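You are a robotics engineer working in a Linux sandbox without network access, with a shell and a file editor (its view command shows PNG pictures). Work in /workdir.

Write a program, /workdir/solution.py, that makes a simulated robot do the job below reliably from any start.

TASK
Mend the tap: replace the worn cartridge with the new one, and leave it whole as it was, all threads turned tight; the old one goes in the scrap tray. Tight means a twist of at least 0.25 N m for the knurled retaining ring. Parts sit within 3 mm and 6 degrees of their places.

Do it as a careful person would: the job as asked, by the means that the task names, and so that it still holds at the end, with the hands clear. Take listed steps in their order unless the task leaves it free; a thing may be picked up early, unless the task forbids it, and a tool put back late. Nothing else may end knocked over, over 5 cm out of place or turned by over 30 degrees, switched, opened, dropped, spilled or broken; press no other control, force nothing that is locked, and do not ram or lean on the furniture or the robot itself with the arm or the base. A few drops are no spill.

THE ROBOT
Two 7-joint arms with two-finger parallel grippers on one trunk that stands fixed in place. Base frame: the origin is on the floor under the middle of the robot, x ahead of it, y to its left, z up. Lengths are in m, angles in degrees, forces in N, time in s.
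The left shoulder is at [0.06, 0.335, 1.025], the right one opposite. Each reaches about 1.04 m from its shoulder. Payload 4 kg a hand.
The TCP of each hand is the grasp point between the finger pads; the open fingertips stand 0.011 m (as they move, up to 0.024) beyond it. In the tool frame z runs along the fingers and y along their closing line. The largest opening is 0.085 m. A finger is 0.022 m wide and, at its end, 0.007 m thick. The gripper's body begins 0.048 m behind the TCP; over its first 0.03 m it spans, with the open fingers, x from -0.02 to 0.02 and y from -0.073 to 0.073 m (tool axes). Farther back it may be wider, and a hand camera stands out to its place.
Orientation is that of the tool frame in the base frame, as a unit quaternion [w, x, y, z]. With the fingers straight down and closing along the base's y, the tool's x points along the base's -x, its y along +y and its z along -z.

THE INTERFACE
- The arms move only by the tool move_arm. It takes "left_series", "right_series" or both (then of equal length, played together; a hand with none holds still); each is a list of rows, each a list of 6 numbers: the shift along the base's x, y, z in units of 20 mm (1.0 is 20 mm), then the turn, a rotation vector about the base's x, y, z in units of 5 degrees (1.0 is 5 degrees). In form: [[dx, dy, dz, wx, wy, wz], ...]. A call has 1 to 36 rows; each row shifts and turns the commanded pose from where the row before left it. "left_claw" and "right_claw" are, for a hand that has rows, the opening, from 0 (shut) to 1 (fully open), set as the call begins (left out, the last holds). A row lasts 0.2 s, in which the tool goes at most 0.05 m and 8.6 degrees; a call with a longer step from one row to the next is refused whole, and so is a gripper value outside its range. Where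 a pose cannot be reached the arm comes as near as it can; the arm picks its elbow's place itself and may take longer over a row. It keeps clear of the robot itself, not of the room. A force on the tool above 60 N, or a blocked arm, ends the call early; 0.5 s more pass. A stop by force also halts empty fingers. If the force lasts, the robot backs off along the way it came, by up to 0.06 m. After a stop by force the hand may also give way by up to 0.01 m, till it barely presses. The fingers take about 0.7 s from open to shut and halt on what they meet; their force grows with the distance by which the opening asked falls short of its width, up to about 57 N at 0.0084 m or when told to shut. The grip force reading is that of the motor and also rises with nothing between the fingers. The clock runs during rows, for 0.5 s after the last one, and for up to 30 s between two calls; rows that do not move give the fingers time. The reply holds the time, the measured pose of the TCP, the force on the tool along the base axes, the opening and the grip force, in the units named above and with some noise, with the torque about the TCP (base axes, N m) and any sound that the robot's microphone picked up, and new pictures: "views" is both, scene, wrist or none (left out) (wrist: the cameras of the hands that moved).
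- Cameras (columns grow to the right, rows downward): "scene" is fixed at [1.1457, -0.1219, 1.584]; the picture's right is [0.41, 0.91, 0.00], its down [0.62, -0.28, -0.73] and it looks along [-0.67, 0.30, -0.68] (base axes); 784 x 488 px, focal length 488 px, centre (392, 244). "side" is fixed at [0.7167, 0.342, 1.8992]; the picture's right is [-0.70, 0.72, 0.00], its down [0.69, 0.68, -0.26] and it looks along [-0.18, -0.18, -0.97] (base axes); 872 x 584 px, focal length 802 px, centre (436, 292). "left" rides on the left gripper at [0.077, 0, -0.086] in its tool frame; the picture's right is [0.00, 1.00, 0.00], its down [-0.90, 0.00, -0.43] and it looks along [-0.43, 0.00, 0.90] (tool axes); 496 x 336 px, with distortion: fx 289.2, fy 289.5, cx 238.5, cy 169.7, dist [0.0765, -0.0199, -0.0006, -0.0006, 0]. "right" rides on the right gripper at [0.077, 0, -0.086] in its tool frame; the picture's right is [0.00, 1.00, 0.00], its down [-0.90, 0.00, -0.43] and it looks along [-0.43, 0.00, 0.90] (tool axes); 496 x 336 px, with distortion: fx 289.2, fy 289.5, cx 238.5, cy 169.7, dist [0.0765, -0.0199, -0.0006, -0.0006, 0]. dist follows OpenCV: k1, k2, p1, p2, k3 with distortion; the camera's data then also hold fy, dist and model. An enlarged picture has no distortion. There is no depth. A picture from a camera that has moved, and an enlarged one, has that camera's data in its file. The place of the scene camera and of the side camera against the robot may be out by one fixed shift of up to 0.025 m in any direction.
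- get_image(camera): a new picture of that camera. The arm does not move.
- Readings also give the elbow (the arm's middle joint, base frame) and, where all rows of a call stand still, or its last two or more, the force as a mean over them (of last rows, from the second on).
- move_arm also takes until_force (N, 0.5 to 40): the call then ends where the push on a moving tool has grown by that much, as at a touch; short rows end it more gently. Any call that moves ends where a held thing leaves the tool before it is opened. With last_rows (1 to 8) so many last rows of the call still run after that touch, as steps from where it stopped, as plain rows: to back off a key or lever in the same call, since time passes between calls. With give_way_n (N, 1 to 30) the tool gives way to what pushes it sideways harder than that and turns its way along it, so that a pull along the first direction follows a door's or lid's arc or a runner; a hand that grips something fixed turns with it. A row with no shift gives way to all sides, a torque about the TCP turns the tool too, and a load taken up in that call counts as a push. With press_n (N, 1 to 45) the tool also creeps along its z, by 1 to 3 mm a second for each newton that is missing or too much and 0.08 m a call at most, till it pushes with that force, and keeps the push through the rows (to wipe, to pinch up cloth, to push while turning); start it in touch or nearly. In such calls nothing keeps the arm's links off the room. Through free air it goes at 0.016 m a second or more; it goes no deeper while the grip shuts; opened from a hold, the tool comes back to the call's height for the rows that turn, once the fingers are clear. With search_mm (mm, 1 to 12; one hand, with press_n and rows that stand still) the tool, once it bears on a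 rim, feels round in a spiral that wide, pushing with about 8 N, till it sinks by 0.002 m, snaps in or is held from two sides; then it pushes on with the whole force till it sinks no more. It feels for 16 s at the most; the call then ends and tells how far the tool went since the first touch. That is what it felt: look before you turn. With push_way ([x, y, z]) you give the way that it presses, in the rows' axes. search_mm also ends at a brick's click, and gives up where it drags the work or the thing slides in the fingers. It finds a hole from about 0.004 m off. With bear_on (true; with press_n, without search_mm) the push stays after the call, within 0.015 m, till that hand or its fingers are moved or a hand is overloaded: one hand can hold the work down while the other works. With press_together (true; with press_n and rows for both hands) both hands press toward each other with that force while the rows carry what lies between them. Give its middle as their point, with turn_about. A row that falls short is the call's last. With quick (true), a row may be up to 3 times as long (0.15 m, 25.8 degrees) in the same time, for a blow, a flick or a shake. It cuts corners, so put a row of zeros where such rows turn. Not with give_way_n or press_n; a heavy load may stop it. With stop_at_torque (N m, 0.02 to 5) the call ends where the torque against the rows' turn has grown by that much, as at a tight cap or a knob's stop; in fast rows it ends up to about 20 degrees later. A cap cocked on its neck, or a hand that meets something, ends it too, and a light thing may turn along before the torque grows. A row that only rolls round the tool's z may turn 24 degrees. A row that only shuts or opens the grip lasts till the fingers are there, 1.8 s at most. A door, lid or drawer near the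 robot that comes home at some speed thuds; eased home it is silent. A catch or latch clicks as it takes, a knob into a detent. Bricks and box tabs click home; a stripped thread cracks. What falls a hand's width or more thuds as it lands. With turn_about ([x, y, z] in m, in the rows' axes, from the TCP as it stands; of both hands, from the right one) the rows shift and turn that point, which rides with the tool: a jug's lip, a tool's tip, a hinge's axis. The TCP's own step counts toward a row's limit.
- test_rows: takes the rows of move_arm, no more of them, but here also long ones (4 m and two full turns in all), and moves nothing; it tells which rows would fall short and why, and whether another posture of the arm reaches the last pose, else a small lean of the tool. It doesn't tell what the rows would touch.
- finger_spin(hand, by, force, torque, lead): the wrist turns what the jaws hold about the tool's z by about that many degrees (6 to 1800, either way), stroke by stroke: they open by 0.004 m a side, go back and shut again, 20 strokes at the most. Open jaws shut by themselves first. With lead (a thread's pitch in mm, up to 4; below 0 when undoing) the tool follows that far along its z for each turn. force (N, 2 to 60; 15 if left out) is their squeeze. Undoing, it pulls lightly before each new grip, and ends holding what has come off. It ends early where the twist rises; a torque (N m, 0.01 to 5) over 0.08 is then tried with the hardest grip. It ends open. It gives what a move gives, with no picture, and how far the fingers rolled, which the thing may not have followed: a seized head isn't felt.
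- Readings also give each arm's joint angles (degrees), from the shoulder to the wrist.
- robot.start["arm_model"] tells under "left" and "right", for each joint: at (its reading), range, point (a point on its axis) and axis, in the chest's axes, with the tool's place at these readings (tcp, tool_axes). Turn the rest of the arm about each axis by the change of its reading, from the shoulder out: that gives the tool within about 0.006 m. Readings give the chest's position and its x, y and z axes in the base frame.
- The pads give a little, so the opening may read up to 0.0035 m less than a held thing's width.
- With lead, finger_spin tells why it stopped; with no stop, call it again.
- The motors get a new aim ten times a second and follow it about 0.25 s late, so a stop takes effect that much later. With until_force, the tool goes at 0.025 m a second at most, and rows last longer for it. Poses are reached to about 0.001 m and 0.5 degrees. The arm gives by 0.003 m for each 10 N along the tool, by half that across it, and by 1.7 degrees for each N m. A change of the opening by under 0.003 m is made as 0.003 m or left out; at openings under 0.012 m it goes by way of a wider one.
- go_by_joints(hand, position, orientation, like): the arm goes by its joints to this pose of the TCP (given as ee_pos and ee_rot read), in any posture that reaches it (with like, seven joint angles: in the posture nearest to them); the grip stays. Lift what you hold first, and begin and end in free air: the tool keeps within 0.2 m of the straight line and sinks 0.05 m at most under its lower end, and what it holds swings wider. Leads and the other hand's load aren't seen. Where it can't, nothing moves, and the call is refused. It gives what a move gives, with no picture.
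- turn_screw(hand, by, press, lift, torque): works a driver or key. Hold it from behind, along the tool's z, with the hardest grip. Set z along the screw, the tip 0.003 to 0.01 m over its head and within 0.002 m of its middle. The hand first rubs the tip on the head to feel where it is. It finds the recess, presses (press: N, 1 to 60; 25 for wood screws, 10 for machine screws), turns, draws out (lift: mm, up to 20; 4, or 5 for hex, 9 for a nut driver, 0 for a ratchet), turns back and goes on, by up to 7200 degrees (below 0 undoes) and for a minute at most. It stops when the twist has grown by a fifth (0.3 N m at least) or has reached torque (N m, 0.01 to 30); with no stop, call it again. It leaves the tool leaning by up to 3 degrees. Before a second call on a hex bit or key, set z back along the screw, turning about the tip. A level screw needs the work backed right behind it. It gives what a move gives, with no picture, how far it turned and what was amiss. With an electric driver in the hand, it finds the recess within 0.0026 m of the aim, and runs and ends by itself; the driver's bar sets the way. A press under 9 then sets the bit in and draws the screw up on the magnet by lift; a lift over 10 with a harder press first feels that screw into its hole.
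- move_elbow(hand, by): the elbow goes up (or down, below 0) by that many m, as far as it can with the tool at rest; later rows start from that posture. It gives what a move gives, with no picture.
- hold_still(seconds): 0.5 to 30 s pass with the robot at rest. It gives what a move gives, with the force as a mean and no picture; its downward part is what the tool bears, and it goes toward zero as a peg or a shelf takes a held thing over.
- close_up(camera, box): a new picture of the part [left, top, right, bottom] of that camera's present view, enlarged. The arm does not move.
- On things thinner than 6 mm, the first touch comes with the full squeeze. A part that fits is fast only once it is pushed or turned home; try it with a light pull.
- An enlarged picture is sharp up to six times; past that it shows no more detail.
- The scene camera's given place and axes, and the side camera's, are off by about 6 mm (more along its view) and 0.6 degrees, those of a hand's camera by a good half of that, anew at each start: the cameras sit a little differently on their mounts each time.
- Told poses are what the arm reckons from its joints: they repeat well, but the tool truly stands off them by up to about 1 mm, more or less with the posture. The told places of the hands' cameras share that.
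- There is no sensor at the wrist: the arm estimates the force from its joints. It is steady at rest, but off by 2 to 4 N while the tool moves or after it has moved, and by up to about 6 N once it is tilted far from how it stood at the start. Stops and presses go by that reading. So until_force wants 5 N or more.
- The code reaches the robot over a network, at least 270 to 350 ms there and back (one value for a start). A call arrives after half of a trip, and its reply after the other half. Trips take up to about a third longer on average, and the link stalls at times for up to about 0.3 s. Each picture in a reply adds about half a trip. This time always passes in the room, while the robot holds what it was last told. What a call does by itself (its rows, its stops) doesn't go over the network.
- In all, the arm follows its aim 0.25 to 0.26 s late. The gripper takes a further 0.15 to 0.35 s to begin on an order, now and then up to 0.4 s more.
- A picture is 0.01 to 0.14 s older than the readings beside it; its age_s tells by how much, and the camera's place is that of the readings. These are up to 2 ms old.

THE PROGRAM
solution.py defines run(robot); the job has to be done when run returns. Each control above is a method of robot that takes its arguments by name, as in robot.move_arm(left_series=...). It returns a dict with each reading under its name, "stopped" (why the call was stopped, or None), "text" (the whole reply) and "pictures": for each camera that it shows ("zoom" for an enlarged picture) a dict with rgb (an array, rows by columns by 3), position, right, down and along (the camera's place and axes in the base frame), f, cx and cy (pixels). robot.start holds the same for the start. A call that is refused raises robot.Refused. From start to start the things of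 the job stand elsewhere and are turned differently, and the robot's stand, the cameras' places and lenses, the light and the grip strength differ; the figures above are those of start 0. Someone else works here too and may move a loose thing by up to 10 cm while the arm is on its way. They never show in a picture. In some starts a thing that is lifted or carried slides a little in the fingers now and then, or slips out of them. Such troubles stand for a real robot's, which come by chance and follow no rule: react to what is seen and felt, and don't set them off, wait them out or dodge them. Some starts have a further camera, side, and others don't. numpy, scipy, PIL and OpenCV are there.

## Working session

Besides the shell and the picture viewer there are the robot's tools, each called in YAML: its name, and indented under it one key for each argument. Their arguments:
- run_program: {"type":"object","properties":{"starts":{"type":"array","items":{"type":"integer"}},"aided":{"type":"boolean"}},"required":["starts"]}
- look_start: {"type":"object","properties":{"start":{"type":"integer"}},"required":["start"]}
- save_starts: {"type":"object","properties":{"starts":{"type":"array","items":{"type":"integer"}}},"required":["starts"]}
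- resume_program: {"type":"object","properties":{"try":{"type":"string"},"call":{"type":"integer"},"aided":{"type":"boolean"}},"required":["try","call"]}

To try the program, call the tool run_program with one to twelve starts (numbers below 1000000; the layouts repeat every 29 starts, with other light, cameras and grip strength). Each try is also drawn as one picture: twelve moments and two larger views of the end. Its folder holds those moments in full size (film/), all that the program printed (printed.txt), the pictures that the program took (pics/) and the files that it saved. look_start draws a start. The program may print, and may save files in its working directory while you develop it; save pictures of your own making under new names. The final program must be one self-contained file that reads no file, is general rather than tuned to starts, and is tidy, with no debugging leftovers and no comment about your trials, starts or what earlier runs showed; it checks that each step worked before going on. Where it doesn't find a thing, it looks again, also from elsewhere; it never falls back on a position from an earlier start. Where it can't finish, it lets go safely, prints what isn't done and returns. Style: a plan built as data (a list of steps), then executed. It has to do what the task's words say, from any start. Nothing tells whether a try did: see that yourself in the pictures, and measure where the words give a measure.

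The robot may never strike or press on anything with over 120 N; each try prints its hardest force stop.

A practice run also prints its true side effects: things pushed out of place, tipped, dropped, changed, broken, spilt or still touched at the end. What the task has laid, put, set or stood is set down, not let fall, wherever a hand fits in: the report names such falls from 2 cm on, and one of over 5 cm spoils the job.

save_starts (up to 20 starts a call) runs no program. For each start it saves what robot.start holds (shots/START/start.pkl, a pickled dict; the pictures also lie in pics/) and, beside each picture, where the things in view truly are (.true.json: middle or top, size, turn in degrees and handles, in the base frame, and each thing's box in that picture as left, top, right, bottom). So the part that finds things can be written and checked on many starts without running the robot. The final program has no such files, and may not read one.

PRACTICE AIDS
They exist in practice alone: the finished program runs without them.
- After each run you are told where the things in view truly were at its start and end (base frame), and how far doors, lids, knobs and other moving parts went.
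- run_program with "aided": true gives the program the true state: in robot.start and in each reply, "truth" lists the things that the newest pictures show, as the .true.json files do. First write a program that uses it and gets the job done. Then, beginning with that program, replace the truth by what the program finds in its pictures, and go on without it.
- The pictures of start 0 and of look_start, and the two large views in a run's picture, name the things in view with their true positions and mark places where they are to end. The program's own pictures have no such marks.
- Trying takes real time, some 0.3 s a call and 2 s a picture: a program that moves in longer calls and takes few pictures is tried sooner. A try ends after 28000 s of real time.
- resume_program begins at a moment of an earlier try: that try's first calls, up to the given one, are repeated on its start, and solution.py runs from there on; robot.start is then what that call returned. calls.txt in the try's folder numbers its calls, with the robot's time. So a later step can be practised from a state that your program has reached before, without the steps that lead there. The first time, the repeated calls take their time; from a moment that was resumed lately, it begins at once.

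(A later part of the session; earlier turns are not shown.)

```bash
cd /workdir; ls; ls dev; wc -l dev/p*.py; ls tries 2>/dev/null | tail -30
```

```text
dev
pics
runs
shots
solution.py
start0
a1.py
a2.py
bench.pkl
bn.py
e1.py
e2.py
e3.py
e4.py
e5.py
e6.py
ed.py
ev.sh
fb.py
kin.py
ld.py
lib.py
lib2.py
log.py
log2.py
m.py
mk.sh
off.py
old
p1.py
p2.py
p3.py
p4.py
pl.py
refs.pkl
resume.txt
rs.py
tr.sh
undef.py
x1.py
x2.py
x3.py
  126 dev/p1.py
  453 dev/p2.py
  194 dev/p3.py
 1029 dev/p4.py
   41 dev/pl.py
 1843 total
```

```bash
cd /workdir; cat dev/p3.py
```

```text
# ---------------------------------------------------------------- arms

FULL_OPENING = 0.085
GIVE = 1.7  # degrees that the arm gives for each N m
STILL = [0.0] * 6


def attitude(yaw, lean=(0, 0, 0)):
    """Fingers down, turned by yaw and then leant; the camera stands on the side opposite to yaw."""
    return turn(lean) @ turn(np.multiply.outer(yaw, UP)) @ FINGERS_DOWN


def leant(yaw, lean):
    """The attitude at a yaw, leant about the closing line so that the fingers point to the camera's side."""
    return attitude(yaw, lean * heading(yaw + 90))


def yaw_and_lean(pose):
    hinge = np.cross(-UP, pose[:3, 2])
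    lean = hinge / max(norm(hinge), 1e-9) * np.degrees(np.arctan2(norm(hinge), -pose[2, 2]))
    return bearing(turn(-lean) @ pose[:3, 1]) - 90, lean


class Linkage:
    """An arm's joints, to tell which poses it reaches with its elbow up."""

    def __init__(self, start, name):
        model, chest = start["arm_model"][name], frame(start["chest position"], np.transpose(start["chest axes"]))
        self.rest, self.limits = np.array(model["at"], float), np.array(model["range"], float)
        self.points = carried(chest, model["point"])
        self.axes = np.array(model["axis"]) @ chest[:3, :3].T
        self.axes /= norm(self.axes, axis=1, keepdims=True)
        self.tool = chest @ frame(model["tcp"], Rotation.from_matrix(np.transpose(model["tool_axes"])).as_matrix())
        _, points, axes = self.chain(np.zeros(7))
        self.shoulder, self.swing, self.roll = points[1], np.sign(axes[0, 2]), np.sign(axes[6, 2])

    def chain(self, angles):
        pose, points, axes = np.eye(4), [], []
        for point, axis, spin in zip(self.points, self.axes, turn(self.axes * (angles - self.rest)[:, None])):
            points.append(pose[:3, :3] @ point + pose[:3, 3])
            axes.append(pose[:3, :3] @ axis)
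            pose = pose @ frame(point - spin @ point, spin)
        return pose @ self.tool, np.array(points), np.array(axes)

    def azimuth(self, point):
        return bearing(point - self.shoulder)

    def twist(self, pose):
        """How far the wrist is turned from its middle, where the camera is on the far side."""
        return wrap(yaw_and_lean(pose)[0] - self.azimuth(spot(pose)) - 180)

    def posture(self, goal):
        """Joint angles for a pose, with the elbow bent and no joint near its stop, or None."""
        low, high = self.limits[:, 0] + 5, self.limits[:, 1] - 5
        angles = np.array([self.swing * self.azimuth(spot(goal)), 30, 0, 60, 0, 90, -self.roll * self.twist(goal)])
        for _ in range(30):
            angles = np.clip(angles, low, high)
            pose, points, axes = self.chain(angles)
            error = np.r_[spot(goal) - spot(pose), 0.3 * np.radians(turn_between(pose[:3, :3], goal[:3, :3]))]
            if norm(error) < 3e-4:
                return angles if angles[3] > 14 else None
            effect = np.r_[np.cross(axes, spot(pose) - points).T, 0.3 * axes.T] * [1, 1, 0, 1, 1, 1, 1]
            change = np.degrees(effect.T @ np.linalg.solve(effect @ effect.T + 1e-4 * np.eye(6), error))
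            angles = angles + change * min(1, 20 / np.abs(change).max())
        return None


class Arm:
    """One arm with its gripper and camera. aim is the pose that it was last told to take."""

    def __init__(self, robot, name):
        self.robot, self.name, self.reply = robot, name, robot.start
        self.linkage = Linkage(robot.start, name)
        self.aim = self.pose
        self.mount = np.zeros(6)
        self.sounds = []

    def reading(self, name):
        return np.array(self.reply[f"{self.name}_{name}"])

    @property
    def pose(self):
        return frame(self.reading("ee_pos"), Rotation.from_quat(np.roll(self.reading("ee_rot"), -1)).as_matrix())

    @property
    def opening(self):
        return float(self.reading("width"))

    @property
    def torque(self):
        """The torque on the tool about the vertical: the mean of what is read and of what the arm's give tells."""
        return (self.reading("wrist_torque")[2] + turn_between(self.aim[:3, :3], self.pose[:3, :3])[2] / GIVE) / 2

    def note(self, reply, aim=None):
        """Keep a reply's readings and sounds, and tell why its call was stopped."""
        self.reply = reply
        self.aim = self.pose if aim is None or reply["stopped"] or "out of reach" in reply["text"] else aim
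        for line in reply["text"].splitlines():
            if line.startswith("heard:"):
                self.sounds += re.findall("snap|pop", line)
        if "left the tool" in reply["text"]:
            raise Slip("it slipped out of the fingers")
        return reply["stopped"]

    def play(self, rows, opening=None, **options):
        rows, aim = np.array(rows, float), self.aim
        for row in rows:
            aim = frame(spot(aim) + 0.02 * row[:3], turn(5 * row[3:]) @ aim[:3, :3])
        options[f"{self.name}_series"] = rows.tolist()
        if opening is not None:
            options[f"{self.name}_claw"] = float(min(opening / FULL_OPENING, 1.0))
        return self.note(self.robot.move_arm(**options), None if "press_n" in options else aim)

    def grip(self, opening):
        self.play([STILL], opening)

    def shift(self, rise=0.0, yaw=0.0, rows=1, **options):
        """Rise and turn from the present aim, and let the tool settle."""
        return self.play([[0, 0, rise / 0.02 / rows, 0, 0, yaw / 5 / rows]] * rows + [STILL], **options)

    def spin(self, **options):
        return self.note(self.robot.finger_spin(hand=self.name, **options))

    def go(self, goal, pace, opening=None, **options):
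        """Play the rows to goal, turning the wrist the way its joint allows; tell why they were stopped."""
        start, linkage = self.aim, self.linkage
        (yaw, lean), (_, end_lean) = yaw_and_lean(start), yaw_and_lean(goal)
        twist = -linkage.roll * self.reading("joint angles")[6]
        twist += wrap(linkage.twist(start) - twist)
        swing = linkage.twist(goal) - twist + wrap(linkage.azimuth(spot(goal)) - linkage.azimuth(spot(start)))
        way = spot(goal) - spot(start)
        count = int(np.ceil(max(1, norm(way) / pace, np.hypot(swing, norm(end_lean - lean)) / 8)))
        axes = [attitude(yaw + swing * t, lean + (end_lean - lean) * t) for t in np.linspace(0, 1, count + 1)]
        rows = [np.r_[way / count / 0.02, turn_between(a, b) / 5] for a, b in zip(axes, axes[1:])] + [STILL]
        for first in range(0, len(rows), 36):
            stopped = self.play(rows[first:first + 36], opening, **options)
            if stopped:
                return stopped
        return None

    def move(self, goal, opening=None, pace=0.03, slack=0.004):
        """Go straight to a pose through free air, or to within slack of it."""
        if np.allclose(goal, self.aim, atol=1e-4) and (opening is None or abs(opening - self.opening) < 0.002):
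            return
        for _ in range(3):
            stopped = self.go(goal, pace, opening)
            if stopped:
                raise Trouble(f"the arm was stopped: {stopped}")
            if norm(spot(self.pose) - spot(goal)) < 0.002 and norm(turn_between(self.pose[:3, :3], goal[:3, :3])) < 1.2:
                return
            self.aim = self.pose
        if norm(spot(self.pose) - spot(goal)) > slack:
            raise Shortfall("the arm does not get to its pose")

    def feel_to(self, goal, pace=0.002):
        """Go slowly toward a pose; tell whether something was met on the way."""
        return bool(self.go(goal, pace, until_force=7))

    def swing_to(self, goal):
        """Go to a pose by the joints, into the posture with the elbow up."""
        angles = self.linkage.posture(goal)
        if angles is None:
            raise Trouble("the pose is out of reach")
        quaternion = np.roll(Rotation.from_matrix(goal[:3, :3]).as_quat(), 1)
        stopped = self.note(self.robot.go_by_joints(hand=self.name, position=spot(goal).tolist(),
                                                    orientation=quaternion.tolist(), like=angles.tolist()))
        if stopped:
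            raise Trouble(f"the arm was stopped: {stopped}")

    def lift_elbow(self):
        """Bring the elbow back up if long turns of the wrist have swung it aside."""
        if abs(self.reading("joint angles")[2]) > 45:
            self.note(self.robot.move_elbow(hand=self.name, by=0.2))

    def rest(self):
        """Stand the hand high at its own side, with the camera toward the work."""
        side = np.sign(self.linkage.shoulder[1])
        self.swing_to(frame([0.30, 0.50 * side, 1.24], leant(-55 * side, -20)))

    def view(self, picture):
        return View(picture, self.mount, self.pose, self.opening)

    def look(self):
        return self.view(self.robot.get_image(camera=self.name)["pictures"][self.name])

    def enlarge(self, view, point, half):
        """An enlarged picture of what lies within half of a point in the present view."""
        size = np.array(view.rgb.shape[1::-1])
        reach = np.clip(half * view.scale(point) * size / size[1], size / 12, size / 2)
        middle = np.clip(view.project(point), reach, size - reach)
        box = np.r_[middle - reach, middle + reach].astype(int).tolist()
        return self.view(self.robot.close_up(camera=self.name, box=box)["pictures"]["zoom"])
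```

```bash
cd /workdir; sed -n 1,420p dev/p4.py
```

```text
# ---------------------------------------------------------------- room on the bench

LYING = 0.015  # about how high over the bench the middle of a fallen part is


class Ground:
    """A map of where the bench is bare wood, round the tap. Each view has a vote on what it shows."""
    HALF, STEP = 0.42, 0.002

    def __init__(self, tap, views):
        self.centre = spot(tap)
        maps = [view.from_above(self.centre, self.HALF, self.STEP) for view in views]
        self.points = maps[0][0]
        local = carried(inverse(tap), self.points)
        self.under_tap = inside(local, widened(PLATE, 0.006)) | inside(local, (0, 0.19, -0.014, 0.014))
        self.border = inside(local, widened(PLATE, 0.035)) & ~inside(local, widened(PLATE, 0.012))
        samples = np.concatenate([rgb[known & self.border & (rgb.max(2) < 250)] for _, rgb, known in maps])
        self.wood = np.median(self.yellowness(samples))
        self.votes = self.to_thing = self.to_brink = np.zeros(self.border.shape)

    @staticmethod
    def yellowness(rgb):
        return np.log((rgb[..., 1] + 10) / (rgb[..., 2] + 10))

    def hidden(self, view, rods, height=0.0):
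        """The cells that the rods hide from a view, with a margin."""
        points = self.points.reshape(-1, 3) + height * UP
        return morph(Shape(rods=rods).hides(points, spot(view.pose)).reshape(self.border.shape), cv2.MORPH_DILATE, 9)

    def add(self, view, rods):
        _, rgb, known = view.from_above(self.centre, self.HALF, self.STEP)
        known = morph(known, cv2.MORPH_ERODE, 9) & ~self.hidden(view, rods)
        rgb = cv2.GaussianBlur(cv2.morphologyEx(rgb, cv2.MORPH_CLOSE, np.ones((3, 3))), (0, 0), 0.8)
        sharp = norm(np.gradient(np.log(rgb[..., 2] + 10)), axis=0) > 0.11
        yellow, glare = self.yellowness(rgb) - self.wood, rgb[..., 1] > 235
        thing = morph(sharp | (yellow > 0.15) | (yellow < -0.09) & ~glare, cv2.MORPH_CLOSE, 7)
        self.vote(known * np.where(thing, -1.1, np.where(glare, 0.3, 1.0)))

    def avoid(self, point):
        self.vote(-4 * (self.distances(point) < 0.03))

    def vote(self, votes):
        self.votes = np.clip(self.votes + votes, -2, 2)
        taken = morph((self.votes <= 0) | self.under_tap, cv2.MORPH_OPEN, 3)
        labels = cv2.connectedComponents(np.uint8(~taken))[1]
        bare = np.isin(labels, labels[self.border]) & ~taken
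        wide = morph(bare, cv2.MORPH_OPEN, 9) | self.under_tap
        bench = cv2.fillConvexPoly(np.uint8(wide), cv2.convexHull(cv2.findNonZero(np.uint8(wide))), 1)
        self.to_thing, self.to_brink = (
            self.STEP * cv2.distanceTransform(np.pad(np.uint8(mask), 1), cv2.DIST_L2, 5)[1:-1, 1:-1]
            for mask in (bare, bench))

    def distances(self, point):
        return norm((self.points - point)[..., :2], axis=2)

    def cells(self, points):
        cells = np.round((points - self.points[0, 0])[..., :2] / self.STEP).astype(int)
        return tuple(np.moveaxis(np.clip(cells, 0, len(self.points) - 1), -1, 0))

    def room(self, points):
        """How far it is from each point to the nearest thing on the bench, or to its edge."""
        return self.to_thing[self.cells(points)]

    def inland(self, points):
        """How far it is from each point to the bench's edge."""
        return self.to_brink[self.cells(points)]

    def harm(self, points, heights):
        """How bad it would be for a part to fall from these heights onto these points."""
        return heights * (1 + 40 * lack(self.room(points), 0.06)) + 25 * lack(self.inland(points), 0.04 + heights)

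    def slopes(self, view, rods):
        """How the colours slope in a view, at the height of a lying part; where it shows, and where rods hide it."""
        _, rgb, known = view.from_above(self.centre + LYING * UP, self.HALF, self.STEP)
        slopes = np.dstack(np.gradient(cv2.GaussianBlur(np.log(rgb + 10), (0, 0), 0.8), axis=(0, 1)))
        hidden = self.hidden(view, rods, LYING)
        return slopes * ~hidden[..., None], morph(known, cv2.MORPH_ERODE, 7), hidden

    def changes(self, views, rods, old_views, old_rods):
        """For each cell, the share of the views that show something new there, against old ones from their poses."""
        changed, shown = 0, 0.3
        for view, old_view in zip(views, old_views):
            (now, known, hidden), (then, was_known, _) = self.slopes(view, rods), self.slopes(old_view, old_rods)
            known &= was_known & ~hidden
            new = norm(now - then, axis=2) > 0.14 + 0.4 * cv2.dilate(norm(then, axis=2), np.ones((3, 3)))
            changed, shown = changed + morph(new & known, cv2.MORPH_CLOSE, 9) * known, shown + known
        return changed / shown

    def news(self, changes, near):
        """The places on the bench that have changed most, those near a point first."""
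        heat = cv2.GaussianBlur(changes * (self.to_brink > 0), (0, 0), 0.012 / self.STEP)
        weight = np.exp(-self.distances(near) / 0.5)
        for _ in range(4):
            cell = np.unravel_index((heat * weight).argmax(), heat.shape)
            if heat[cell] > 0.12:
                yield self.points[cell]
            heat[self.distances(self.points[cell]) < 0.05] = 0


def morph(mask, kind, size):
    return cv2.morphologyEx(np.uint8(mask), kind, disc(size)) > 0


def lack(value, wanted):
    return np.maximum(wanted - value, 0)


def cheapest(costs):
    """The indices of the finite costs, from the lowest up."""
    return np.argsort(costs)[:np.isfinite(costs).sum()]


def hand_balls(opening):
    """Middles and radii of balls that wrap the fingers, knuckles, body, camera and wrist, in tool axes."""
    half = [(0, opening / 2 + 0.005, 0.010, 0.012), (0, opening / 2 + 0.014, -0.018, 0.018),
            (0, opening / 8 + 0.043, -0.055, 0.022), (0.08, 0.02, -0.095, 0.028)]
    balls = [(x, side * y, z, radius) for x, y, z, radius in half for side in (-1, 1)]
    balls = np.array(balls + [(0, 0, -0.09, 0.045), (0, 0, -0.15, 0.048), (0, 0, -0.21, 0.048)])
    return balls[:, :3], balls[:, 3]


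def distance_to_rod(points, start, end):
    share = np.clip((points - start) @ (end - start) / norm(end - start) ** 2, 0, 1)
    return norm(points - start - share[..., None] * (end - start), axis=-1)


def grasp_pose(part, pose, yaw, lean):
    """The tool's pose that takes a part with the ends of the pads."""
    axes, angle = leant(yaw, lean), np.radians(abs(lean))
    corner = 0.007 * np.cos(angle) + 0.011 * np.sin(angle)  # how far the fingertips reach under the grip
    if is_standing(pose):
        pad = point_of(pose, part.tips + corner)
    else:
        pad = point_of(pose, part.waist)
        pad[2] = max(pad[2], part.lowest(pose) + part.floor + corner)
    return frame(pad - (fingertips(part.width) - 0.007) * axes[:, 2], axes)


def fouls(tools, part, pose):
    """Whether a finger, on its way to each of these poses, would strike what stands out from the part itself."""
    x, y, z = np.moveaxis(carried(inverse(tools) @ pose, part.shape.points), -1, 0)
    return ((abs(x) < 0.0132) & (abs(y) > part.width / 2 + 0.003) & (z < fingertips(part.width) - 0.003)).any(-1)


def setting_lean(in_hand, margin=0):
    """The hand's lean that sets a part down as nearly upright as it can, and the quarter turns then left.

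    The part may still be tilted a little at that lean, as far as it rights itself; that tilt is given too.
    """
    lean = np.degrees(np.arctan2(in_hand[0, 2], -in_hand[2, 2]))
    for left, slack in (0, 22), (1, 11), (-1, 11), (2, 11):
        wanted = wrap(lean + 90 * left)
        given = np.clip(wanted, -32, 48)
        if abs(wanted - given) <= slack - margin:
            break
    return given, abs(left), abs(wanted - given)


def turning_cost(pose, yaw, lean):
    """What it takes to stand a part up with a grasp: a quarter turn more costs 0.12."""
    _, left, tilt = setting_lean(leant(yaw, lean).T @ pose[:3, :3], margin=2.5)
    return 0.12 * left + 0.0008 * tilt


def backed_off(tool, distance):
    return tool @ frame(-distance * UP)


# ---------------------------------------------------------------- the job

BENCH_GUESS = 0.85  # only to find the tap; its true height is measured there
TRAVEL = 0.215  # the height over the bench at which the empty hand's TCP goes about
LEVELS = np.array([0.06, 0.085, 0.115, 0.143, 0.165])  # and those at which a held part's foot may go
CLUTTER = 0.055  # how high the other things on the bench are taken to be
HOVER = 0.06  # how far back along its axis the hand waits before a grasp
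AXIAL = [(0, 0), (0, HOVER / 2), (0, HOVER), (0.04, HOVER), (0.08, HOVER)]  # ways of the hand: up and back
VERTICAL = [(0.04, 0), (0.08, 0)]
CROWDED = 0.27  # from this crowding on, the hand would touch something
PLAY = 0.022  # how much wider than a part the fingers open
MOUNT_PLAY = np.array([0.003, 0.003, 0.003, 0.35, 0.35, 0.35])
HOME = 0.0022  # a part that is seen no higher than this over its home is home
TIGHT = 0.25  # N m


class Job:
    """What is known of the work, and the moves and looks that the steps are made of."""

    def __init__(self, robot):
        self.robot = robot
        self.arms = [Arm(robot, name) for name in ("left", "right")]
        self.arm = self.tap = self.tray = self.ground = None
        self.bench = BENCH_GUESS
        self.poses = {}  # where each part rests; for the held one, where it was taken from
        self.homes = {}  # how high over each seat its part was first seen: so it looks when it is home
        self.held = self.in_hand = None
        self.fallen = set()  # parts that have not been seen since they slipped
        self.blocked = []  # grasps that have just failed
        self.old_views, self.old_rods = [], []  # the bench as it was before the work began

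    def on_tap(self, height, yaw=None):
        return upright(point_of(self.tap, height), yaw_of(self.tap) if yaw is None else yaw)

    def is_on_tap(self, pose):
        return apart(pose, self.tap) < 0.02 and pose[2, 3] > self.bench + 0.06

    def is_in_tray(self, part, pose):
        middle = carried(inverse(self.tray), part.middle(pose)[None])[0]
        return inside(middle, widened(TRAY, -0.008)) and middle[2] < 0.045

    def is_seated(self, part, pose):
        return apart(pose, self.tap) < 0.003 and tilt_of(pose) < 6 and abs(self.over_seat(part, pose)) < 0.01

    def over_seat(self, part, pose):
        return pose[2, 3] - point_of(self.tap, part.seat)[2]

    def shape_of(self, part, pose):
        return part.sunk if self.is_on_tap(pose) else part.shape

    def rods(self, but=None):
        """The room that the tap and its parts take up, wherever they are known to be."""
        things = [(self.tap, TAP_RODS)]
        things += [(self.arm.pose @ self.in_hand if part is self.held else pose, part.shape.rods)
                   for part, pose in self.poses.items() if part is not but and part not in self.fallen]
        return [(*carried(pose, [start, end]), radius) for pose, rods in things for start, end, radius in rods]

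    # ---- getting about

    def outward(self, pose):
        """The yaw at which the wrist is in the middle of its range, over a pose."""
        return self.arm.linkage.azimuth(spot(pose)) + 180

    def reaches(self, *tools):
        """Whether the arm can take each of these poses, and rise from it."""
        linkage = self.arm.linkage
        return all(abs(linkage.twist(pose)) < 145 and linkage.posture(pose) is not None
                   for tool in tools for pose in (tool, raised(tool, 0.06)))

    def leaning(self, point, axes, place):
        """The first pose place(axes) that is within reach, with the tool leant ever more outward."""
        hinge = heading(self.arm.linkage.azimuth(point) - 90)
        for lean in [*range(0, 52, 4), -8, -16, -24]:
            pose = place(turn(lean * hinge) @ axes)
            if self.arm.linkage.posture(pose) is not None:
                return pose
        raise Trouble("the place is out of reach")

    def overhead(self, tool, height=TRAVEL):
        point = np.r_[spot(tool)[:2], self.bench + height]
        return self.leaning(point, tool[:3, :3], lambda axes: frame(point, axes))

    def facing(self, point, yaw, height=TRAVEL, lean=0):
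        """A pose at a height over the bench, with the fingers pointing at a point."""
        drop = self.bench + height - point[2]
        return self.leaning(point, leant(yaw, lean), lambda axes: frame(point + axes[:, 2] * drop / axes[2, 2], axes))

    def rise(self):
        """Go up to the height of travel, at first without turning the tool."""
        arm = self.arm
        height = arm.pose[2, 3] - self.bench
        if height < TRAVEL - 0.01:
            arm.move(self.overhead(arm.aim, min(height + 0.055, TRAVEL)), pace=0.012, slack=0.03)
        if height < TRAVEL - 0.065:
            arm.move(self.overhead(arm.aim), slack=0.02)

    def travel(self, tool, opening=None):
        """Go to a pose with the hand empty; by the joints, if the wrist comes to a stop on the straight way."""
        self.rise()
        self.arm.lift_elbow()
        try:
            self.arm.move(tool, opening)
        except Shortfall:
            self.arm.move(self.overhead(self.arm.aim, TRAVEL + 0.07), slack=0.1)
            self.arm.swing_to(self.overhead(tool, TRAVEL + 0.07))
            self.arm.move(tool, opening)

    def headroom(self, points, lean):
        """How high over each point the held part's foot has to be, for it and the leaning hand to pass."""
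        needed = np.where(self.ground.room(points) < 0.03, LEVELS[1], LEVELS[0])
        flare = np.tan(np.radians(min(lean + 28, 66)))
        for start, end, radius in self.rods(self.held):
            bulge = radius * norm((end - start)[:2]) / norm(end - start)
            for point in np.linspace(start, end, 6):
                gaps = np.maximum(norm((points - point)[..., :2], axis=-1) - radius - 0.065, 0)
                needed = np.maximum(needed, point[2] - self.bench + bulge + 0.015 - gaps / flare)
        return needed

    def route(self, start, end, lean):
        """The corners of a way for the held part's foot that is low, over bare bench and far from its edge."""
        bends = (start + end) / 2 + grid(span(0.12, 0.02), span(0.12, 0.02), [0])
        heights = np.linspace(LEVELS[:, None], LEVELS, 16, axis=-1)
        legs = []  # the cost for each bend, each level at the leg's tip and each level at the bend
        for tip in start, end:
            path, height = np.linspace(tip, bends, 16, axis=1)[:, None, None], tip[2] - self.bench
            climbs = np.abs(LEVELS - height) * self.ground.harm(tip, (LEVELS + height) / 2)
            legs.append(norm((bends - tip)[:, None, None, :2], axis=-1) * self.ground.harm(path, heights).mean(-1)
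                        + climbs[:, None] + 100 * lack(heights, self.headroom(path, lean)).max(-1))
        costs = legs[0].min(1) + legs[1].min(1)
        bend, level = np.unravel_index(costs.argmin(), costs.shape)
        first, last = (leg[bend, :, level].argmin() for leg in legs)
        return np.c_[np.array([start, bends[bend], end])[:, :2], LEVELS[[first, level, last]]]

    def carry(self, tool):
        """Bring the held part to over a pose of the tool."""
        arm, ends = self.arm, (self.arm.aim, tool)
        hangs = [end[2, 3] - self.held.lowest(end @ self.in_hand) for end in ends]
        leans = [yaw_and_lean(end)[1] for end in ends]
        first, bend, last = self.route(*(spot(end) - hang * UP for end, hang in zip(ends, hangs)),
                                       max(map(norm, leans)))
        twist = np.mean([arm.linkage.twist(end) for end in ends])
        midway = frame(bend, attitude(self.outward(frame(bend)) + twist, np.mean(leans, 0)))
        arm.move(self.overhead(arm.aim, first[2] + hangs[0]), pace=0.012, slack=0.02)
        if apart(*ends) > 0.03:
            arm.move(self.overhead(midway, bend[2] + max(hangs)), pace=0.02, slack=0.02)
        arm.move(self.overhead(tool, last[2] + hangs[1]), pace=0.02)
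        if arm.opening < self.held.width - 0.008:
            raise Slip("the fingers are empty")

    def crowding(self, tools, part, way, opening=None):
        """How much the hand lacks of easy room among all else but a part, on a way to each of these poses."""
        middles, radii = hand_balls(part.width + PLAY if opening is None else opening)
        balls = carried(tools, middles)
        swept = np.array([balls + lift * UP - back * tools[:, None, :3, 2] for lift, back in way])
        gaps = np.min([distance_to_rod(swept, start, end) - radius for start, end, radius in self.rods(part)], (0, 1))
        gaps = (gaps - radii).min(-1)
        room = np.maximum(self.ground.room(balls), balls[..., 2] - self.bench - self.clutter(balls)) - radii
        return (lack(gaps, 0.02) + 5 * lack(gaps, 0.004) + 100 * lack(gaps, -0.004)
                + 0.3 * lack(room, 0.012).sum(-1) + lack(room, 0).sum(-1))

    def clutter(self, points):
        """How high the things near each point are taken to be, the tap's rods apart."""
        return np.where(inside(carried(inverse(self.tap), points), widened(PLATE, 0.012)), PLATE_TOP, CLUTTER)

    # ---- looking

    def look_at(self, point, yaw, height=TRAVEL, lean=0):
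        self.travel(self.facing(point, yaw, height, lean), FULL_OPENING)
        return self.arm.look()

    def looks_round(self, point):
        """Views of a place from above, and then of the bench round it."""
        for twist, way in enumerate([None, *range(0, 360, 60)]):
            place = point if way is None else point + 0.23 * heading(yaw_of(self.tap) + way)
            if way is None or 0.3 < norm((place - self.arm.linkage.shoulder)[:2]) < 0.9:
                yield self.look_at(place, self.outward(frame(place)) + 40 * (twist % 3 - 1), TRAVEL + 0.06)

    def blank_tap(self, view, part):
        """Leave the tall things out of a view: they may hide some of a part on the bench."""
        corners = np.concatenate([heading(np.arange(0, 360, 30)), [UP, -UP]])
        for start, end, radius in self.rods(part):
            points = np.linspace(start, end, 12)
            points = points[points[:, 2] > self.bench + 0.072]
            if len(points):
                view.blank((points[:, None] + radius * corners).reshape(-1, 3))

    def track_tap(self, view, half=0.0):
        """Follow the tap, which stands loose, by its plate; tell whether that was seen."""
        start = self.tap
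        if half:
            guess = match_tap(view, spot(self.tap), half)[1]
            start = frame(spot(guess), turn(wrap(yaw_of(guess) - yaw_of(start)) * UP) @ start[:3, :3])
        pose, share = refine([view], TAP, start, np.array([0.003, 0.003, 0, 0, 0, 2]), (0.005, 0.003, 0.001, 0.001))
        if share < 0.6:
            return not half and self.track_tap(view, 0.12)
        for part, place in self.poses.items():
            if self.is_on_tap(place):
                self.poses[part] = pose @ inverse(self.tap) @ place
        self.tap = pose
        return True

    def enlarge(self, view, part, pose):
        return self.arm.enlarge(view, part.middle(pose), 0.055 if part is HANDLE else 0.04)

    def find(self, view, part, last, wanted=0.5):
        """Place a part that rests about as last says, from the present view; tell whether it does."""
        def sift(view, pose, half, swing):
            if not self.is_on_tap(last):
                self.blank_tap(view, part)
            pivot = spot(pose) if is_standing(pose) else part.middle(pose)
            yaws = span(swing if part is HANDLE or not is_standing(pose) else 0, 3)
            return best([slide([view], shape, start, block(half, 0.001))
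                         for start in upright(pivot, yaws) @ frame(-pivot) @ pose])[1]

        shape, seated = self.shape_of(part, last), self.is_seated(part, last)
        if seated:
            close, play, wanted = self.enlarge(view, part, last), [0.0002, 0.0002, 0.001, 0, 0, 2], 0.46
            heights = [point_of(self.tap, part.seat + height) for height in np.arange(-0.002, 0.01, 0.0005)]
            starts = [best([best_of([close], shape, upright(heights, yaw))
                            for yaw in yaw_of(last) + span(12 if part is HANDLE else 0, 1)])[1]]
        else:
            rough = sift(view, last, 0.022, 36)
            close, play = self.enlarge(view, part, rough), [0.001, 0.001, 0.0001, 0, 0, 2]
            starts = [last, sift(close, rough, 0.01, 12)]
        score, pose = best([merit([close], shape, start, play, (0.002, 0.001)) for start in starts])
        if score < wanted or not colour_fits(close, part, pose):
            return False
        if seated:
            self.homes.setdefault(part.seat, self.over_seat(part, pose))
        self.poses[part] = pose
        return True

    def close_looks(self, part, point):
        """Views of a point from three sides on which little is in the way, and their enlargements."""
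        def drawback(twists):
            return sum(hidden[twist] for twist in twists) + 0.006 * lack(np.diff(twists), 100).sum()

        things, eye = Shape(rods=self.rods(part)), inverse(self.old_views[0].tool) @ self.old_views[0].pose
        tools = {twist: self.facing(point, self.outward(frame(point)) + twist, TRAVEL + 0.015, -15)
                 for twist in range(-120, 121, 20)}
        hidden = {twist: things.hides(point + block(0.02, 0.01), spot(tool @ eye)).mean()
                  for twist, tool in tools.items()}
        views, closes = [], []
        for twist in min(itertools.combinations(sorted(tools), 3), key=drawback):
            self.travel(tools[twist], FULL_OPENING)
            views.append(self.arm.look())
            closes.append(self.arm.enlarge(views[-1], point, 0.065))
        return views, closes

    def make_out_on_tap(self, part):
```

```bash
cd /workdir; sed -n 420,740p dev/p4.py
```

```text
    def make_out_on_tap(self, part):
        """The score and the pose of a part, if it is caught on the tap: higher than its seat, or askew."""
        views, closes = self.close_looks(part, part.middle(self.on_tap(part.seat + 0.01)))
        self.track_tap(views[1])
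        starts = [frame(point_of(self.tap, part.seat), axes) for axes in tilts(48, 12)]
        return fit_freely(closes, part, part.sunk, (HUB if part is HANDLE else part).sunk, starts,
                          block(0.012, 0.002, np.arange(0, 0.04, 0.002)), lambda pose: 1)

    def make_out(self, part, place, changes):
        """The score and the pose of a part, if it is what has changed at a place: it may lie or lean any way."""
        def trust(pose):
            new = changes[self.ground.cells(carried(pose, body.shape.points))].mean()
            return min(2 * new, 1) * np.clip(1.3 + (part.lowest(pose) - self.bench) / 0.01, 0, 1)

        body, closes = HUB if part is HANDLE else part, self.close_looks(part, place + LYING * UP)[1]
        for view in closes:
            self.blank_tap(view, part)
        starts = np.concatenate([frame(place + block(0.03, 0.03)) @ body.resting(axes) for axes in tilts(180, 15)])
        return fit_freely(closes, part, part.shape, body.shape, starts,
                          block(0.014, 0.002, np.linspace(0, PLATE_TOP, 4)), trust)

    def search(self, part):
        """Ever more fits of a lost part: on the tap, and then wherever the bench is not as it was."""
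        last, views = self.poses[part], []
        if apart(last, self.tap) < 0.1:
            yield self.make_out_on_tap(part)
        for old in self.old_views:
            self.travel(old.tool, FULL_OPENING)
            views.append(self.arm.look())
        changes = self.ground.changes(views, self.rods(part), self.old_views, self.old_rods)
        for place in self.ground.news(changes, spot(last)):
            yield self.make_out(part, place, changes)

    def levelled(self, part, pose):
        """A found pose, laid flat on the bench, the plate or the tray's floor if it is nearly so."""
        flat = part.settled(pose)
        height = part.lowest(flat) - self.bench
        drop = height - (TRAY_FLOOR if self.is_in_tray(part, pose) else PLATE_TOP * (height > PLATE_TOP / 2))
        return raised(flat, -drop) if abs(tilt_of(flat) - tilt_of(pose)) < 5 and abs(drop) < 0.005 else pose

    def locate(self, part, yaw=None):
        """Find a part where it was last, or else search for it."""
        last = self.poses[part]
        if part not in self.fallen:
            view = self.look_at(np.r_[part.middle(last)[:2], self.bench], self.outward(last) if yaw is None else yaw)
            if apart(view.tool, self.tap) < 0.1:
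                self.track_tap(view)
            if self.find(view, part, self.poses[part]):
                return self.poses[part]
        self.fallen.add(part)
        score, pose = 0, None
        for fit in self.search(part):
            score, pose = best([(score, pose), fit])
            if score > 0.55:
                break
        if score < 0.4:
            raise Trouble(f"the {part.name} is not to be seen")
        self.fallen.discard(part)
        self.poses[part] = self.levelled(part, pose)
        return self.poses[part]

    def inspect(self, part):
        """How much higher than home a part stands on the tap."""
        pose = self.locate(part)
        if not self.is_seated(part, pose):
            raise Trouble(f"the {part.name} does not sit on the tap")
        return self.over_seat(part, pose) - self.homes.get(part.seat, 0)

    def find_tray(self):
        for view in self.looks_round(spot(self.tray)):
            found = tray_patches(view, spot(self.tray), 0.26)
            if found:
                self.tray = found[0]
                return view
        raise Trouble("the scrap tray is not to be seen")

    def tray_cover(self, view):
        """The share of the tray's floor, as far as a view can show it, that is not red."""
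        points, rgb, known = view.from_above(point_of(self.tray, 0.015), 0.07, 0.002)
        floor = known & inside(carried(inverse(self.tray), points), widened(TRAY, -0.012))
        hidden = Shape(rods=self.rods() if self.held else ()).hides(points[floor], spot(view.pose))
        return (~is_red(rgb[floor][~hidden])).sum() / max((~hidden).sum(), 1)

    # ---- taking and letting go

    def tool_for(self, pose):
        """The tool's pose that brings the held part to a pose."""
        return pose @ inverse(self.in_hand)

    def grasps(self, part, pose):
        """Yaws and leans at which the fingers can take a part, each with a cost."""
        yaws = dict.fromkeys(self.outward(pose) + np.arange(-120, 121, 20), 0)
        if is_standing(pose):
            if part is HANDLE:  # on the flats of its hub, best with the lever under the camera
                yaws = {yaw_of(pose) + side * angle: cost for side in (-1, 1)
                        for angle, cost in ((168.75, 0), (146.25, 0.004), (11.25, 0.008), (33.75, 0.012))}
            return [(yaw, lean, cost + 0.0012 * abs(lean)) for yaw, cost in yaws.items() for lean in range(-36, 55, 6)]
        if tilt_of(pose) < 135:
            yaws = bearing(pose[:3, 2]) + [0, 180]
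        elif part is HANDLE:
            yaws = yaw_of(pose) + [-90, 90]
        if part is WORN:  # it may lie in the tray as it lies now
            return [(yaw, lean, 0.0012 * abs(lean)) for yaw in yaws for lean in range(-36, 55, 6)]
        return [(yaw, lean, 0.0001 * abs(lean) + turning_cost(pose, yaw, lean))
                for yaw in yaws for lean in range(-38, 57, 4)]

    def choose_grasp(self, part, pose):
        """The yaw and the lean of a grasp that is clear of other things and brings the part on its way, or None."""
        options = np.array(self.grasps(part, pose))
        tools = np.array([grasp_pose(part, pose, yaw, lean) for yaw, lean, _ in options])
        costs = options[:, 2] + 0.00005 * np.abs(wrap(options[:, 0] - self.outward(pose)))
        costs += 0.05 * np.abs(tools[:, :3, 1] @ pose[:3, 2])
        costs += sum(0.05 * (np.abs(tools - tool).max((1, 2)) < 0.3) for tool in self.blocked)
        if not self.is_on_tap(pose):
            crowded = self.crowding(tools, part, AXIAL)
            costs += np.where((crowded > CROWDED) | fouls(tools, part, pose), np.inf, crowded)
        goal = raised(self.tray, TRAY_FLOOR) if part is WORN else self.on_tap(part.seat)
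        order = cheapest(costs)
        for direct, index in itertools.product((part is WORN or is_standing(pose), False), order):
            yaw, lean, _ = options[index]
            goal_yaw = yaw + yaw_of(goal) - yaw_of(pose) if part is HANDLE else self.outward(goal)
            at_goal = [grasp_pose(part, goal, goal_yaw, lean)] if direct else []
            if (self.reaches(tools[index], backed_off(tools[index], HOVER), *at_goal)
                    and not (direct and costs[index] > costs[order[0]] + 0.06)):
                return yaw, lean
        return None

    def shove_cost(self, part, pose, shift):
        """How bad it is for a part to be pushed by a shift: for what is in its way, and for where it ends."""
        path = part.middle(pose) + np.outer(np.linspace(0.25, 1, 4), shift)
        gaps, aside = (np.min([distance_to_rod(path * scale, start * scale, end * scale) - radius
                               for start, end, radius in self.rods(part)], 0) for scale in (1, np.array([1, 1, 0.01])))
        on_plate = (self.clutter(path) == PLATE_TOP) & (part.lowest(pose) > self.bench + PLATE_TOP / 2)
        return (10 * lack(gaps, 0.022).mean() + 3 * (lack(self.ground.room(path), 0.03) * ~on_plate).mean()
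                + 3 * lack(aside[-1], 0.08) + 3 * self.remoteness(path)[-1]
                + 0.3 * (self.choose_grasp(part, frame(shift) @ pose) is None))

    def shoves(self, part, pose):
        """The ways to push a part with shut fingers: a cost, and where the tool begins and ends."""
        twist, side, lean = grid(range(-120, 121, 40), range(0, 360, 45), (10, 30, 50)).T
        axes, middle = attitude(self.outward(pose) + twist, lean[:, None] * heading(side)), part.middle(pose)
        points = carried(pose, part.shape.points) - middle
        for ahead in heading(np.arange(0, 360, 20)):
            behind = (points @ ahead)[abs(points @ np.cross(UP, ahead)) < 0.018].min() - 0.02
            tips = np.r_[middle[:2], part.lowest(pose) + 0.014] + behind * ahead
            starts = frame(tips - fingertips(0) * axes[:, :, 2], axes)
            failed = sum(0.1 * (np.abs(starts - tool).max((1, 2)) < 0.5) for tool in self.blocked)
            crowded = self.crowding(starts, None, AXIAL, 0)
            for length in 0.04, 0.06, 0.08, 0.1:
                ends = frame(length * ahead) @ starts
                crowded = np.maximum(crowded, self.crowding(ends, part, AXIAL[:1], 0))
                costs = np.where(crowded < CROWDED, 2 * crowded + failed + 0.0003 * lean, np.inf)
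                for index in cheapest(costs)[:30]:
                    if self.reaches(starts[index], ends[index]):
                        cost = costs[index] + self.shove_cost(part, pose, (length - 0.01) * ahead)
                        yield cost, starts[index], ends[index]
                        break

    def shove(self, part):
        """Push a part that the fingers cannot get round toward open bench."""
        arm, pose = self.arm, self.poses[part]
        _, start, end = min(self.shoves(part, pose), key=lambda shove: shove[0], default=[None] * 3)
        if start is None or self.is_on_tap(pose):
            self.blocked.clear()
            raise Trouble(f"the fingers cannot get at the {part.name}")
        self.blocked.append(start)
        self.travel(self.overhead(backed_off(start, HOVER)), 0)
        arm.move(backed_off(start, HOVER))
        if arm.feel_to(start, 0.004) and arm.feel_to(start):
            arm.shift(0.003)
        if arm.pose[2, 3] > start[2, 3] + 0.014:
            raise Trouble(f"the fingers met something on their way behind the {part.name}")
        self.fallen.add(part)
        start = arm.aim
        arm.feel_to(raised(end, start[2, 3] - end[2, 3]), 0.004)
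        arm.move(start, pace=0.005)
        arm.move(backed_off(start, HOVER), pace=0.012)
        self.blocked.clear()

    def find_grasp(self, part):
        """Look at a part and choose how to take it; if there is no way, or two have failed, push it clear first."""
        for _ in range(4):
            last = self.poses[part]
            self.locate(part, self.choose_grasp(part, last)[0] if self.is_seated(part, last) else None)
            choice = self.choose_grasp(part, self.poses[part])
            if choice is not None and (len(self.blocked) < 2 or self.is_on_tap(self.poses[part])):
                return choice
            self.shove(part)
        raise Trouble(f"the {part.name} cannot be pushed clear")

    def approach(self, part):
        """Bring the open fingers round a part, looking at it again on the way."""
        arm, (yaw, lean), seen = self.arm, self.find_grasp(part), self.poses[part]
        hover = backed_off(grasp_pose(part, seen, yaw, lean), HOVER)
        self.travel(self.overhead(hover), part.width + PLAY)
        arm.move(hover)
        self.blocked.append(grasp_pose(part, seen, yaw, lean))
        if not self.find(arm.look(), part, seen, 0.42):
            raise Trouble(f"the {part.name} is no longer where it was seen")
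        pose = self.poses[part]
        if part is HANDLE or not is_standing(pose):
            yaw += turn_between(seen[:3, :3], pose[:3, :3])[2]
        else:
            self.poses[part] = pose = pose @ upright(0 * UP, yaw - yaw_of(pose))
        grasp = grasp_pose(part, pose, yaw, lean)
        arm.move(backed_off(grasp, 0.04))
        if arm.feel_to(grasp, 0.004) and arm.feel_to(grasp) and norm(spot(arm.pose) - spot(grasp)) > 0.005:
            raise Trouble(f"the fingers met something on their way to the {part.name}")

    def shut_on(self, part):
        """Grip a part; the pads bring it to their middle and square it."""
        self.arm.grip(0)
        if abs(self.arm.opening - part.width) > 0.003:
            raise Trouble(f"the fingers have missed the {part.name}")
        self.blocked.clear()
        pad = frame((fingertips(part.width) - 0.007) * UP)
        in_pads = inverse(self.arm.pose @ pad) @ self.poses[part]
        axis = in_pads[:3, 2]
        self.in_hand = pad @ frame(axes=turn(np.degrees(np.cross(axis, axis * [1, 0, 1])))) @ in_pads
        self.in_hand[1, 3] = 0

    def pick_up(self, part):
        self.approach(part)
        if part is RING and self.is_seated(part, self.poses[part]):
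            self.unscrew()
        else:
            self.shut_on(part)
        self.held = part
        if not self.is_on_tap(self.poses[part]):
            self.arm.move(backed_off(self.arm.aim, HOVER), pace=0.012, slack=0.02)
        elif self.arm.shift(0.036, rows=18):
            raise Trouble(f"the {part.name} does not come off")

    def take(self, part, goal):
        """Have a part in the fingers so that it can go to a goal. One that lies is first stood up on the bench."""
        for _ in range(6):
            self.pick_up(part)
            tool = self.tool_for(goal)
            if is_standing(self.poses[part]) and tilt_of(tool) > 140 and self.reaches(tool):
                return
            self.put_on_bench()
        raise Trouble(f"the {part.name} cannot be stood up")

    def unscrew(self):
        """Undo the ring stroke by stroke, pulling lightly after each, till it comes away."""
        arm, stroke = self.arm, 200
        for _ in range(12):
            pose = self.poses[RING] = upright(spot(self.poses[RING]), self.outward(self.tap) - stroke / 2)
            arm.move(grasp_pose(RING, pose, yaw_of(pose), 0), RING.width + 0.016)
            self.shut_on(RING)
            start = arm.pose[2, 3]
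            arm.shift(0.001)
            arm.shift(PITCH * stroke / 360, stroke, rows=12)
            arm.shift(0.002)
            if arm.pose[2, 3] - start > 0.0026:
                return
            arm.grip(RING.width + 0.016)
            pose[2, 3] += min(PITCH * stroke / 360, 0.0045 - self.over_seat(RING, pose))
        raise Trouble("the ring does not come off")

    def let_go(self, pose):
        """Open the fingers on a part that rests at a pose, and draw them away."""
        part, self.held = self.held, None
        self.poses[part] = pose
        self.arm.grip(part.width + PLAY)
        self.arm.move(backed_off(self.arm.aim, 0.04), pace=0.012)
        self.rise()

    def set_down(self, pose, over=0.02):
        """Lower the held part till it rests at a pose, and let go of it."""
        arm, tool = self.arm, self.tool_for(pose)
        arm.move(raised(tool, 0.06))
        met = arm.feel_to(raised(tool, over), 0.005)
        for _ in range(2):
            if not met or arm.pose[2, 3] > tool[2, 3] + 0.003:
                met = arm.feel_to(raised(tool, -0.01))
        if not met or arm.pose[2, 3] > tool[2, 3] + over:
            self.ground.avoid(self.held.middle(pose))
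            raise Trouble(f"the {self.held.name} does not come to rest at the right height")
        self.let_go(self.held.settled(pose))

    def places(self, points):
        """Poses in which the held part can be set down at these points, and the wrist's twist for each."""
        index, twists = grid(range(len(points)), np.arange(-120, 121, 30)).T.astype(int)
        resting = self.held.resting(leant(0, setting_lean(self.in_hand)[0]) @ self.in_hand[:3, :3])
        return upright(points[index], self.arm.linkage.azimuth(points[index]) + 180 + twists) @ resting, twists

    def remoteness(self, points):
        """How much each point is too near the bench's edge, or too far from the tap and the arm."""
        reach = norm((points - self.arm.linkage.shoulder)[:, :2], axis=1)
        return (0.3 * lack(self.ground.inland(points), 0.18) + 0.08 * norm(points - spot(self.tap), axis=1)
                + 0.15 * lack(0.6, reach))

    def choose_place(self):
        """A pose on bare bench for the held part, with room for the hand."""
        part, shoulder, left = self.held, self.arm.linkage.shoulder, setting_lean(self.in_hand)[1]
        points = self.ground.points[::8, ::8].reshape(-1, 3)
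        reach = norm((points - shoulder)[:, :2], axis=1)
        points = points[(self.ground.room(points) > 0.032) & (reach > 0.36) & (reach < 0.72)]
        if not len(points):
            raise Trouble("there is no room on the bench")
        poses, twists = self.places(points)
        tools, points = self.tool_for(poses), part.middle(poses)
        room = self.ground.room(carried(poses, part.shape.points[::6])).min(1)
        others = [self.tray] + [pose for other, pose in self.poses.items() if other is not part]
        alone = np.min([norm((points - spot(pose))[:, :2], axis=1) for pose in others], 0)
        costs = (self.crowding(tools, part, AXIAL + VERTICAL) + lack(room, 0.045) + 5 * lack(room, 0.012)
                 + 0.3 * lack(alone, 0.13) + 3 * lack(alone, 0.075) + self.remoteness(points) + 0.00005 * abs(twists))
        for index in np.argsort(costs)[:400]:
            if self.reaches(tools[index]) and (part is WORN or not left or self.can_turn_up(part, poses[index], left)):
                return poses[index]
        raise Trouble("there is no room within reach")

    def can_turn_up(self, part, pose, left):
        """Whether a part that lies at a pose, so many quarter turns from upright, can be turned further."""
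        pose = part.settled(pose)
        choice = self.choose_grasp(part, pose)
        return choice is not None and turning_cost(pose, *choice) < 0.12 * left

    def put_on_bench(self):
        for _ in range(3):
```

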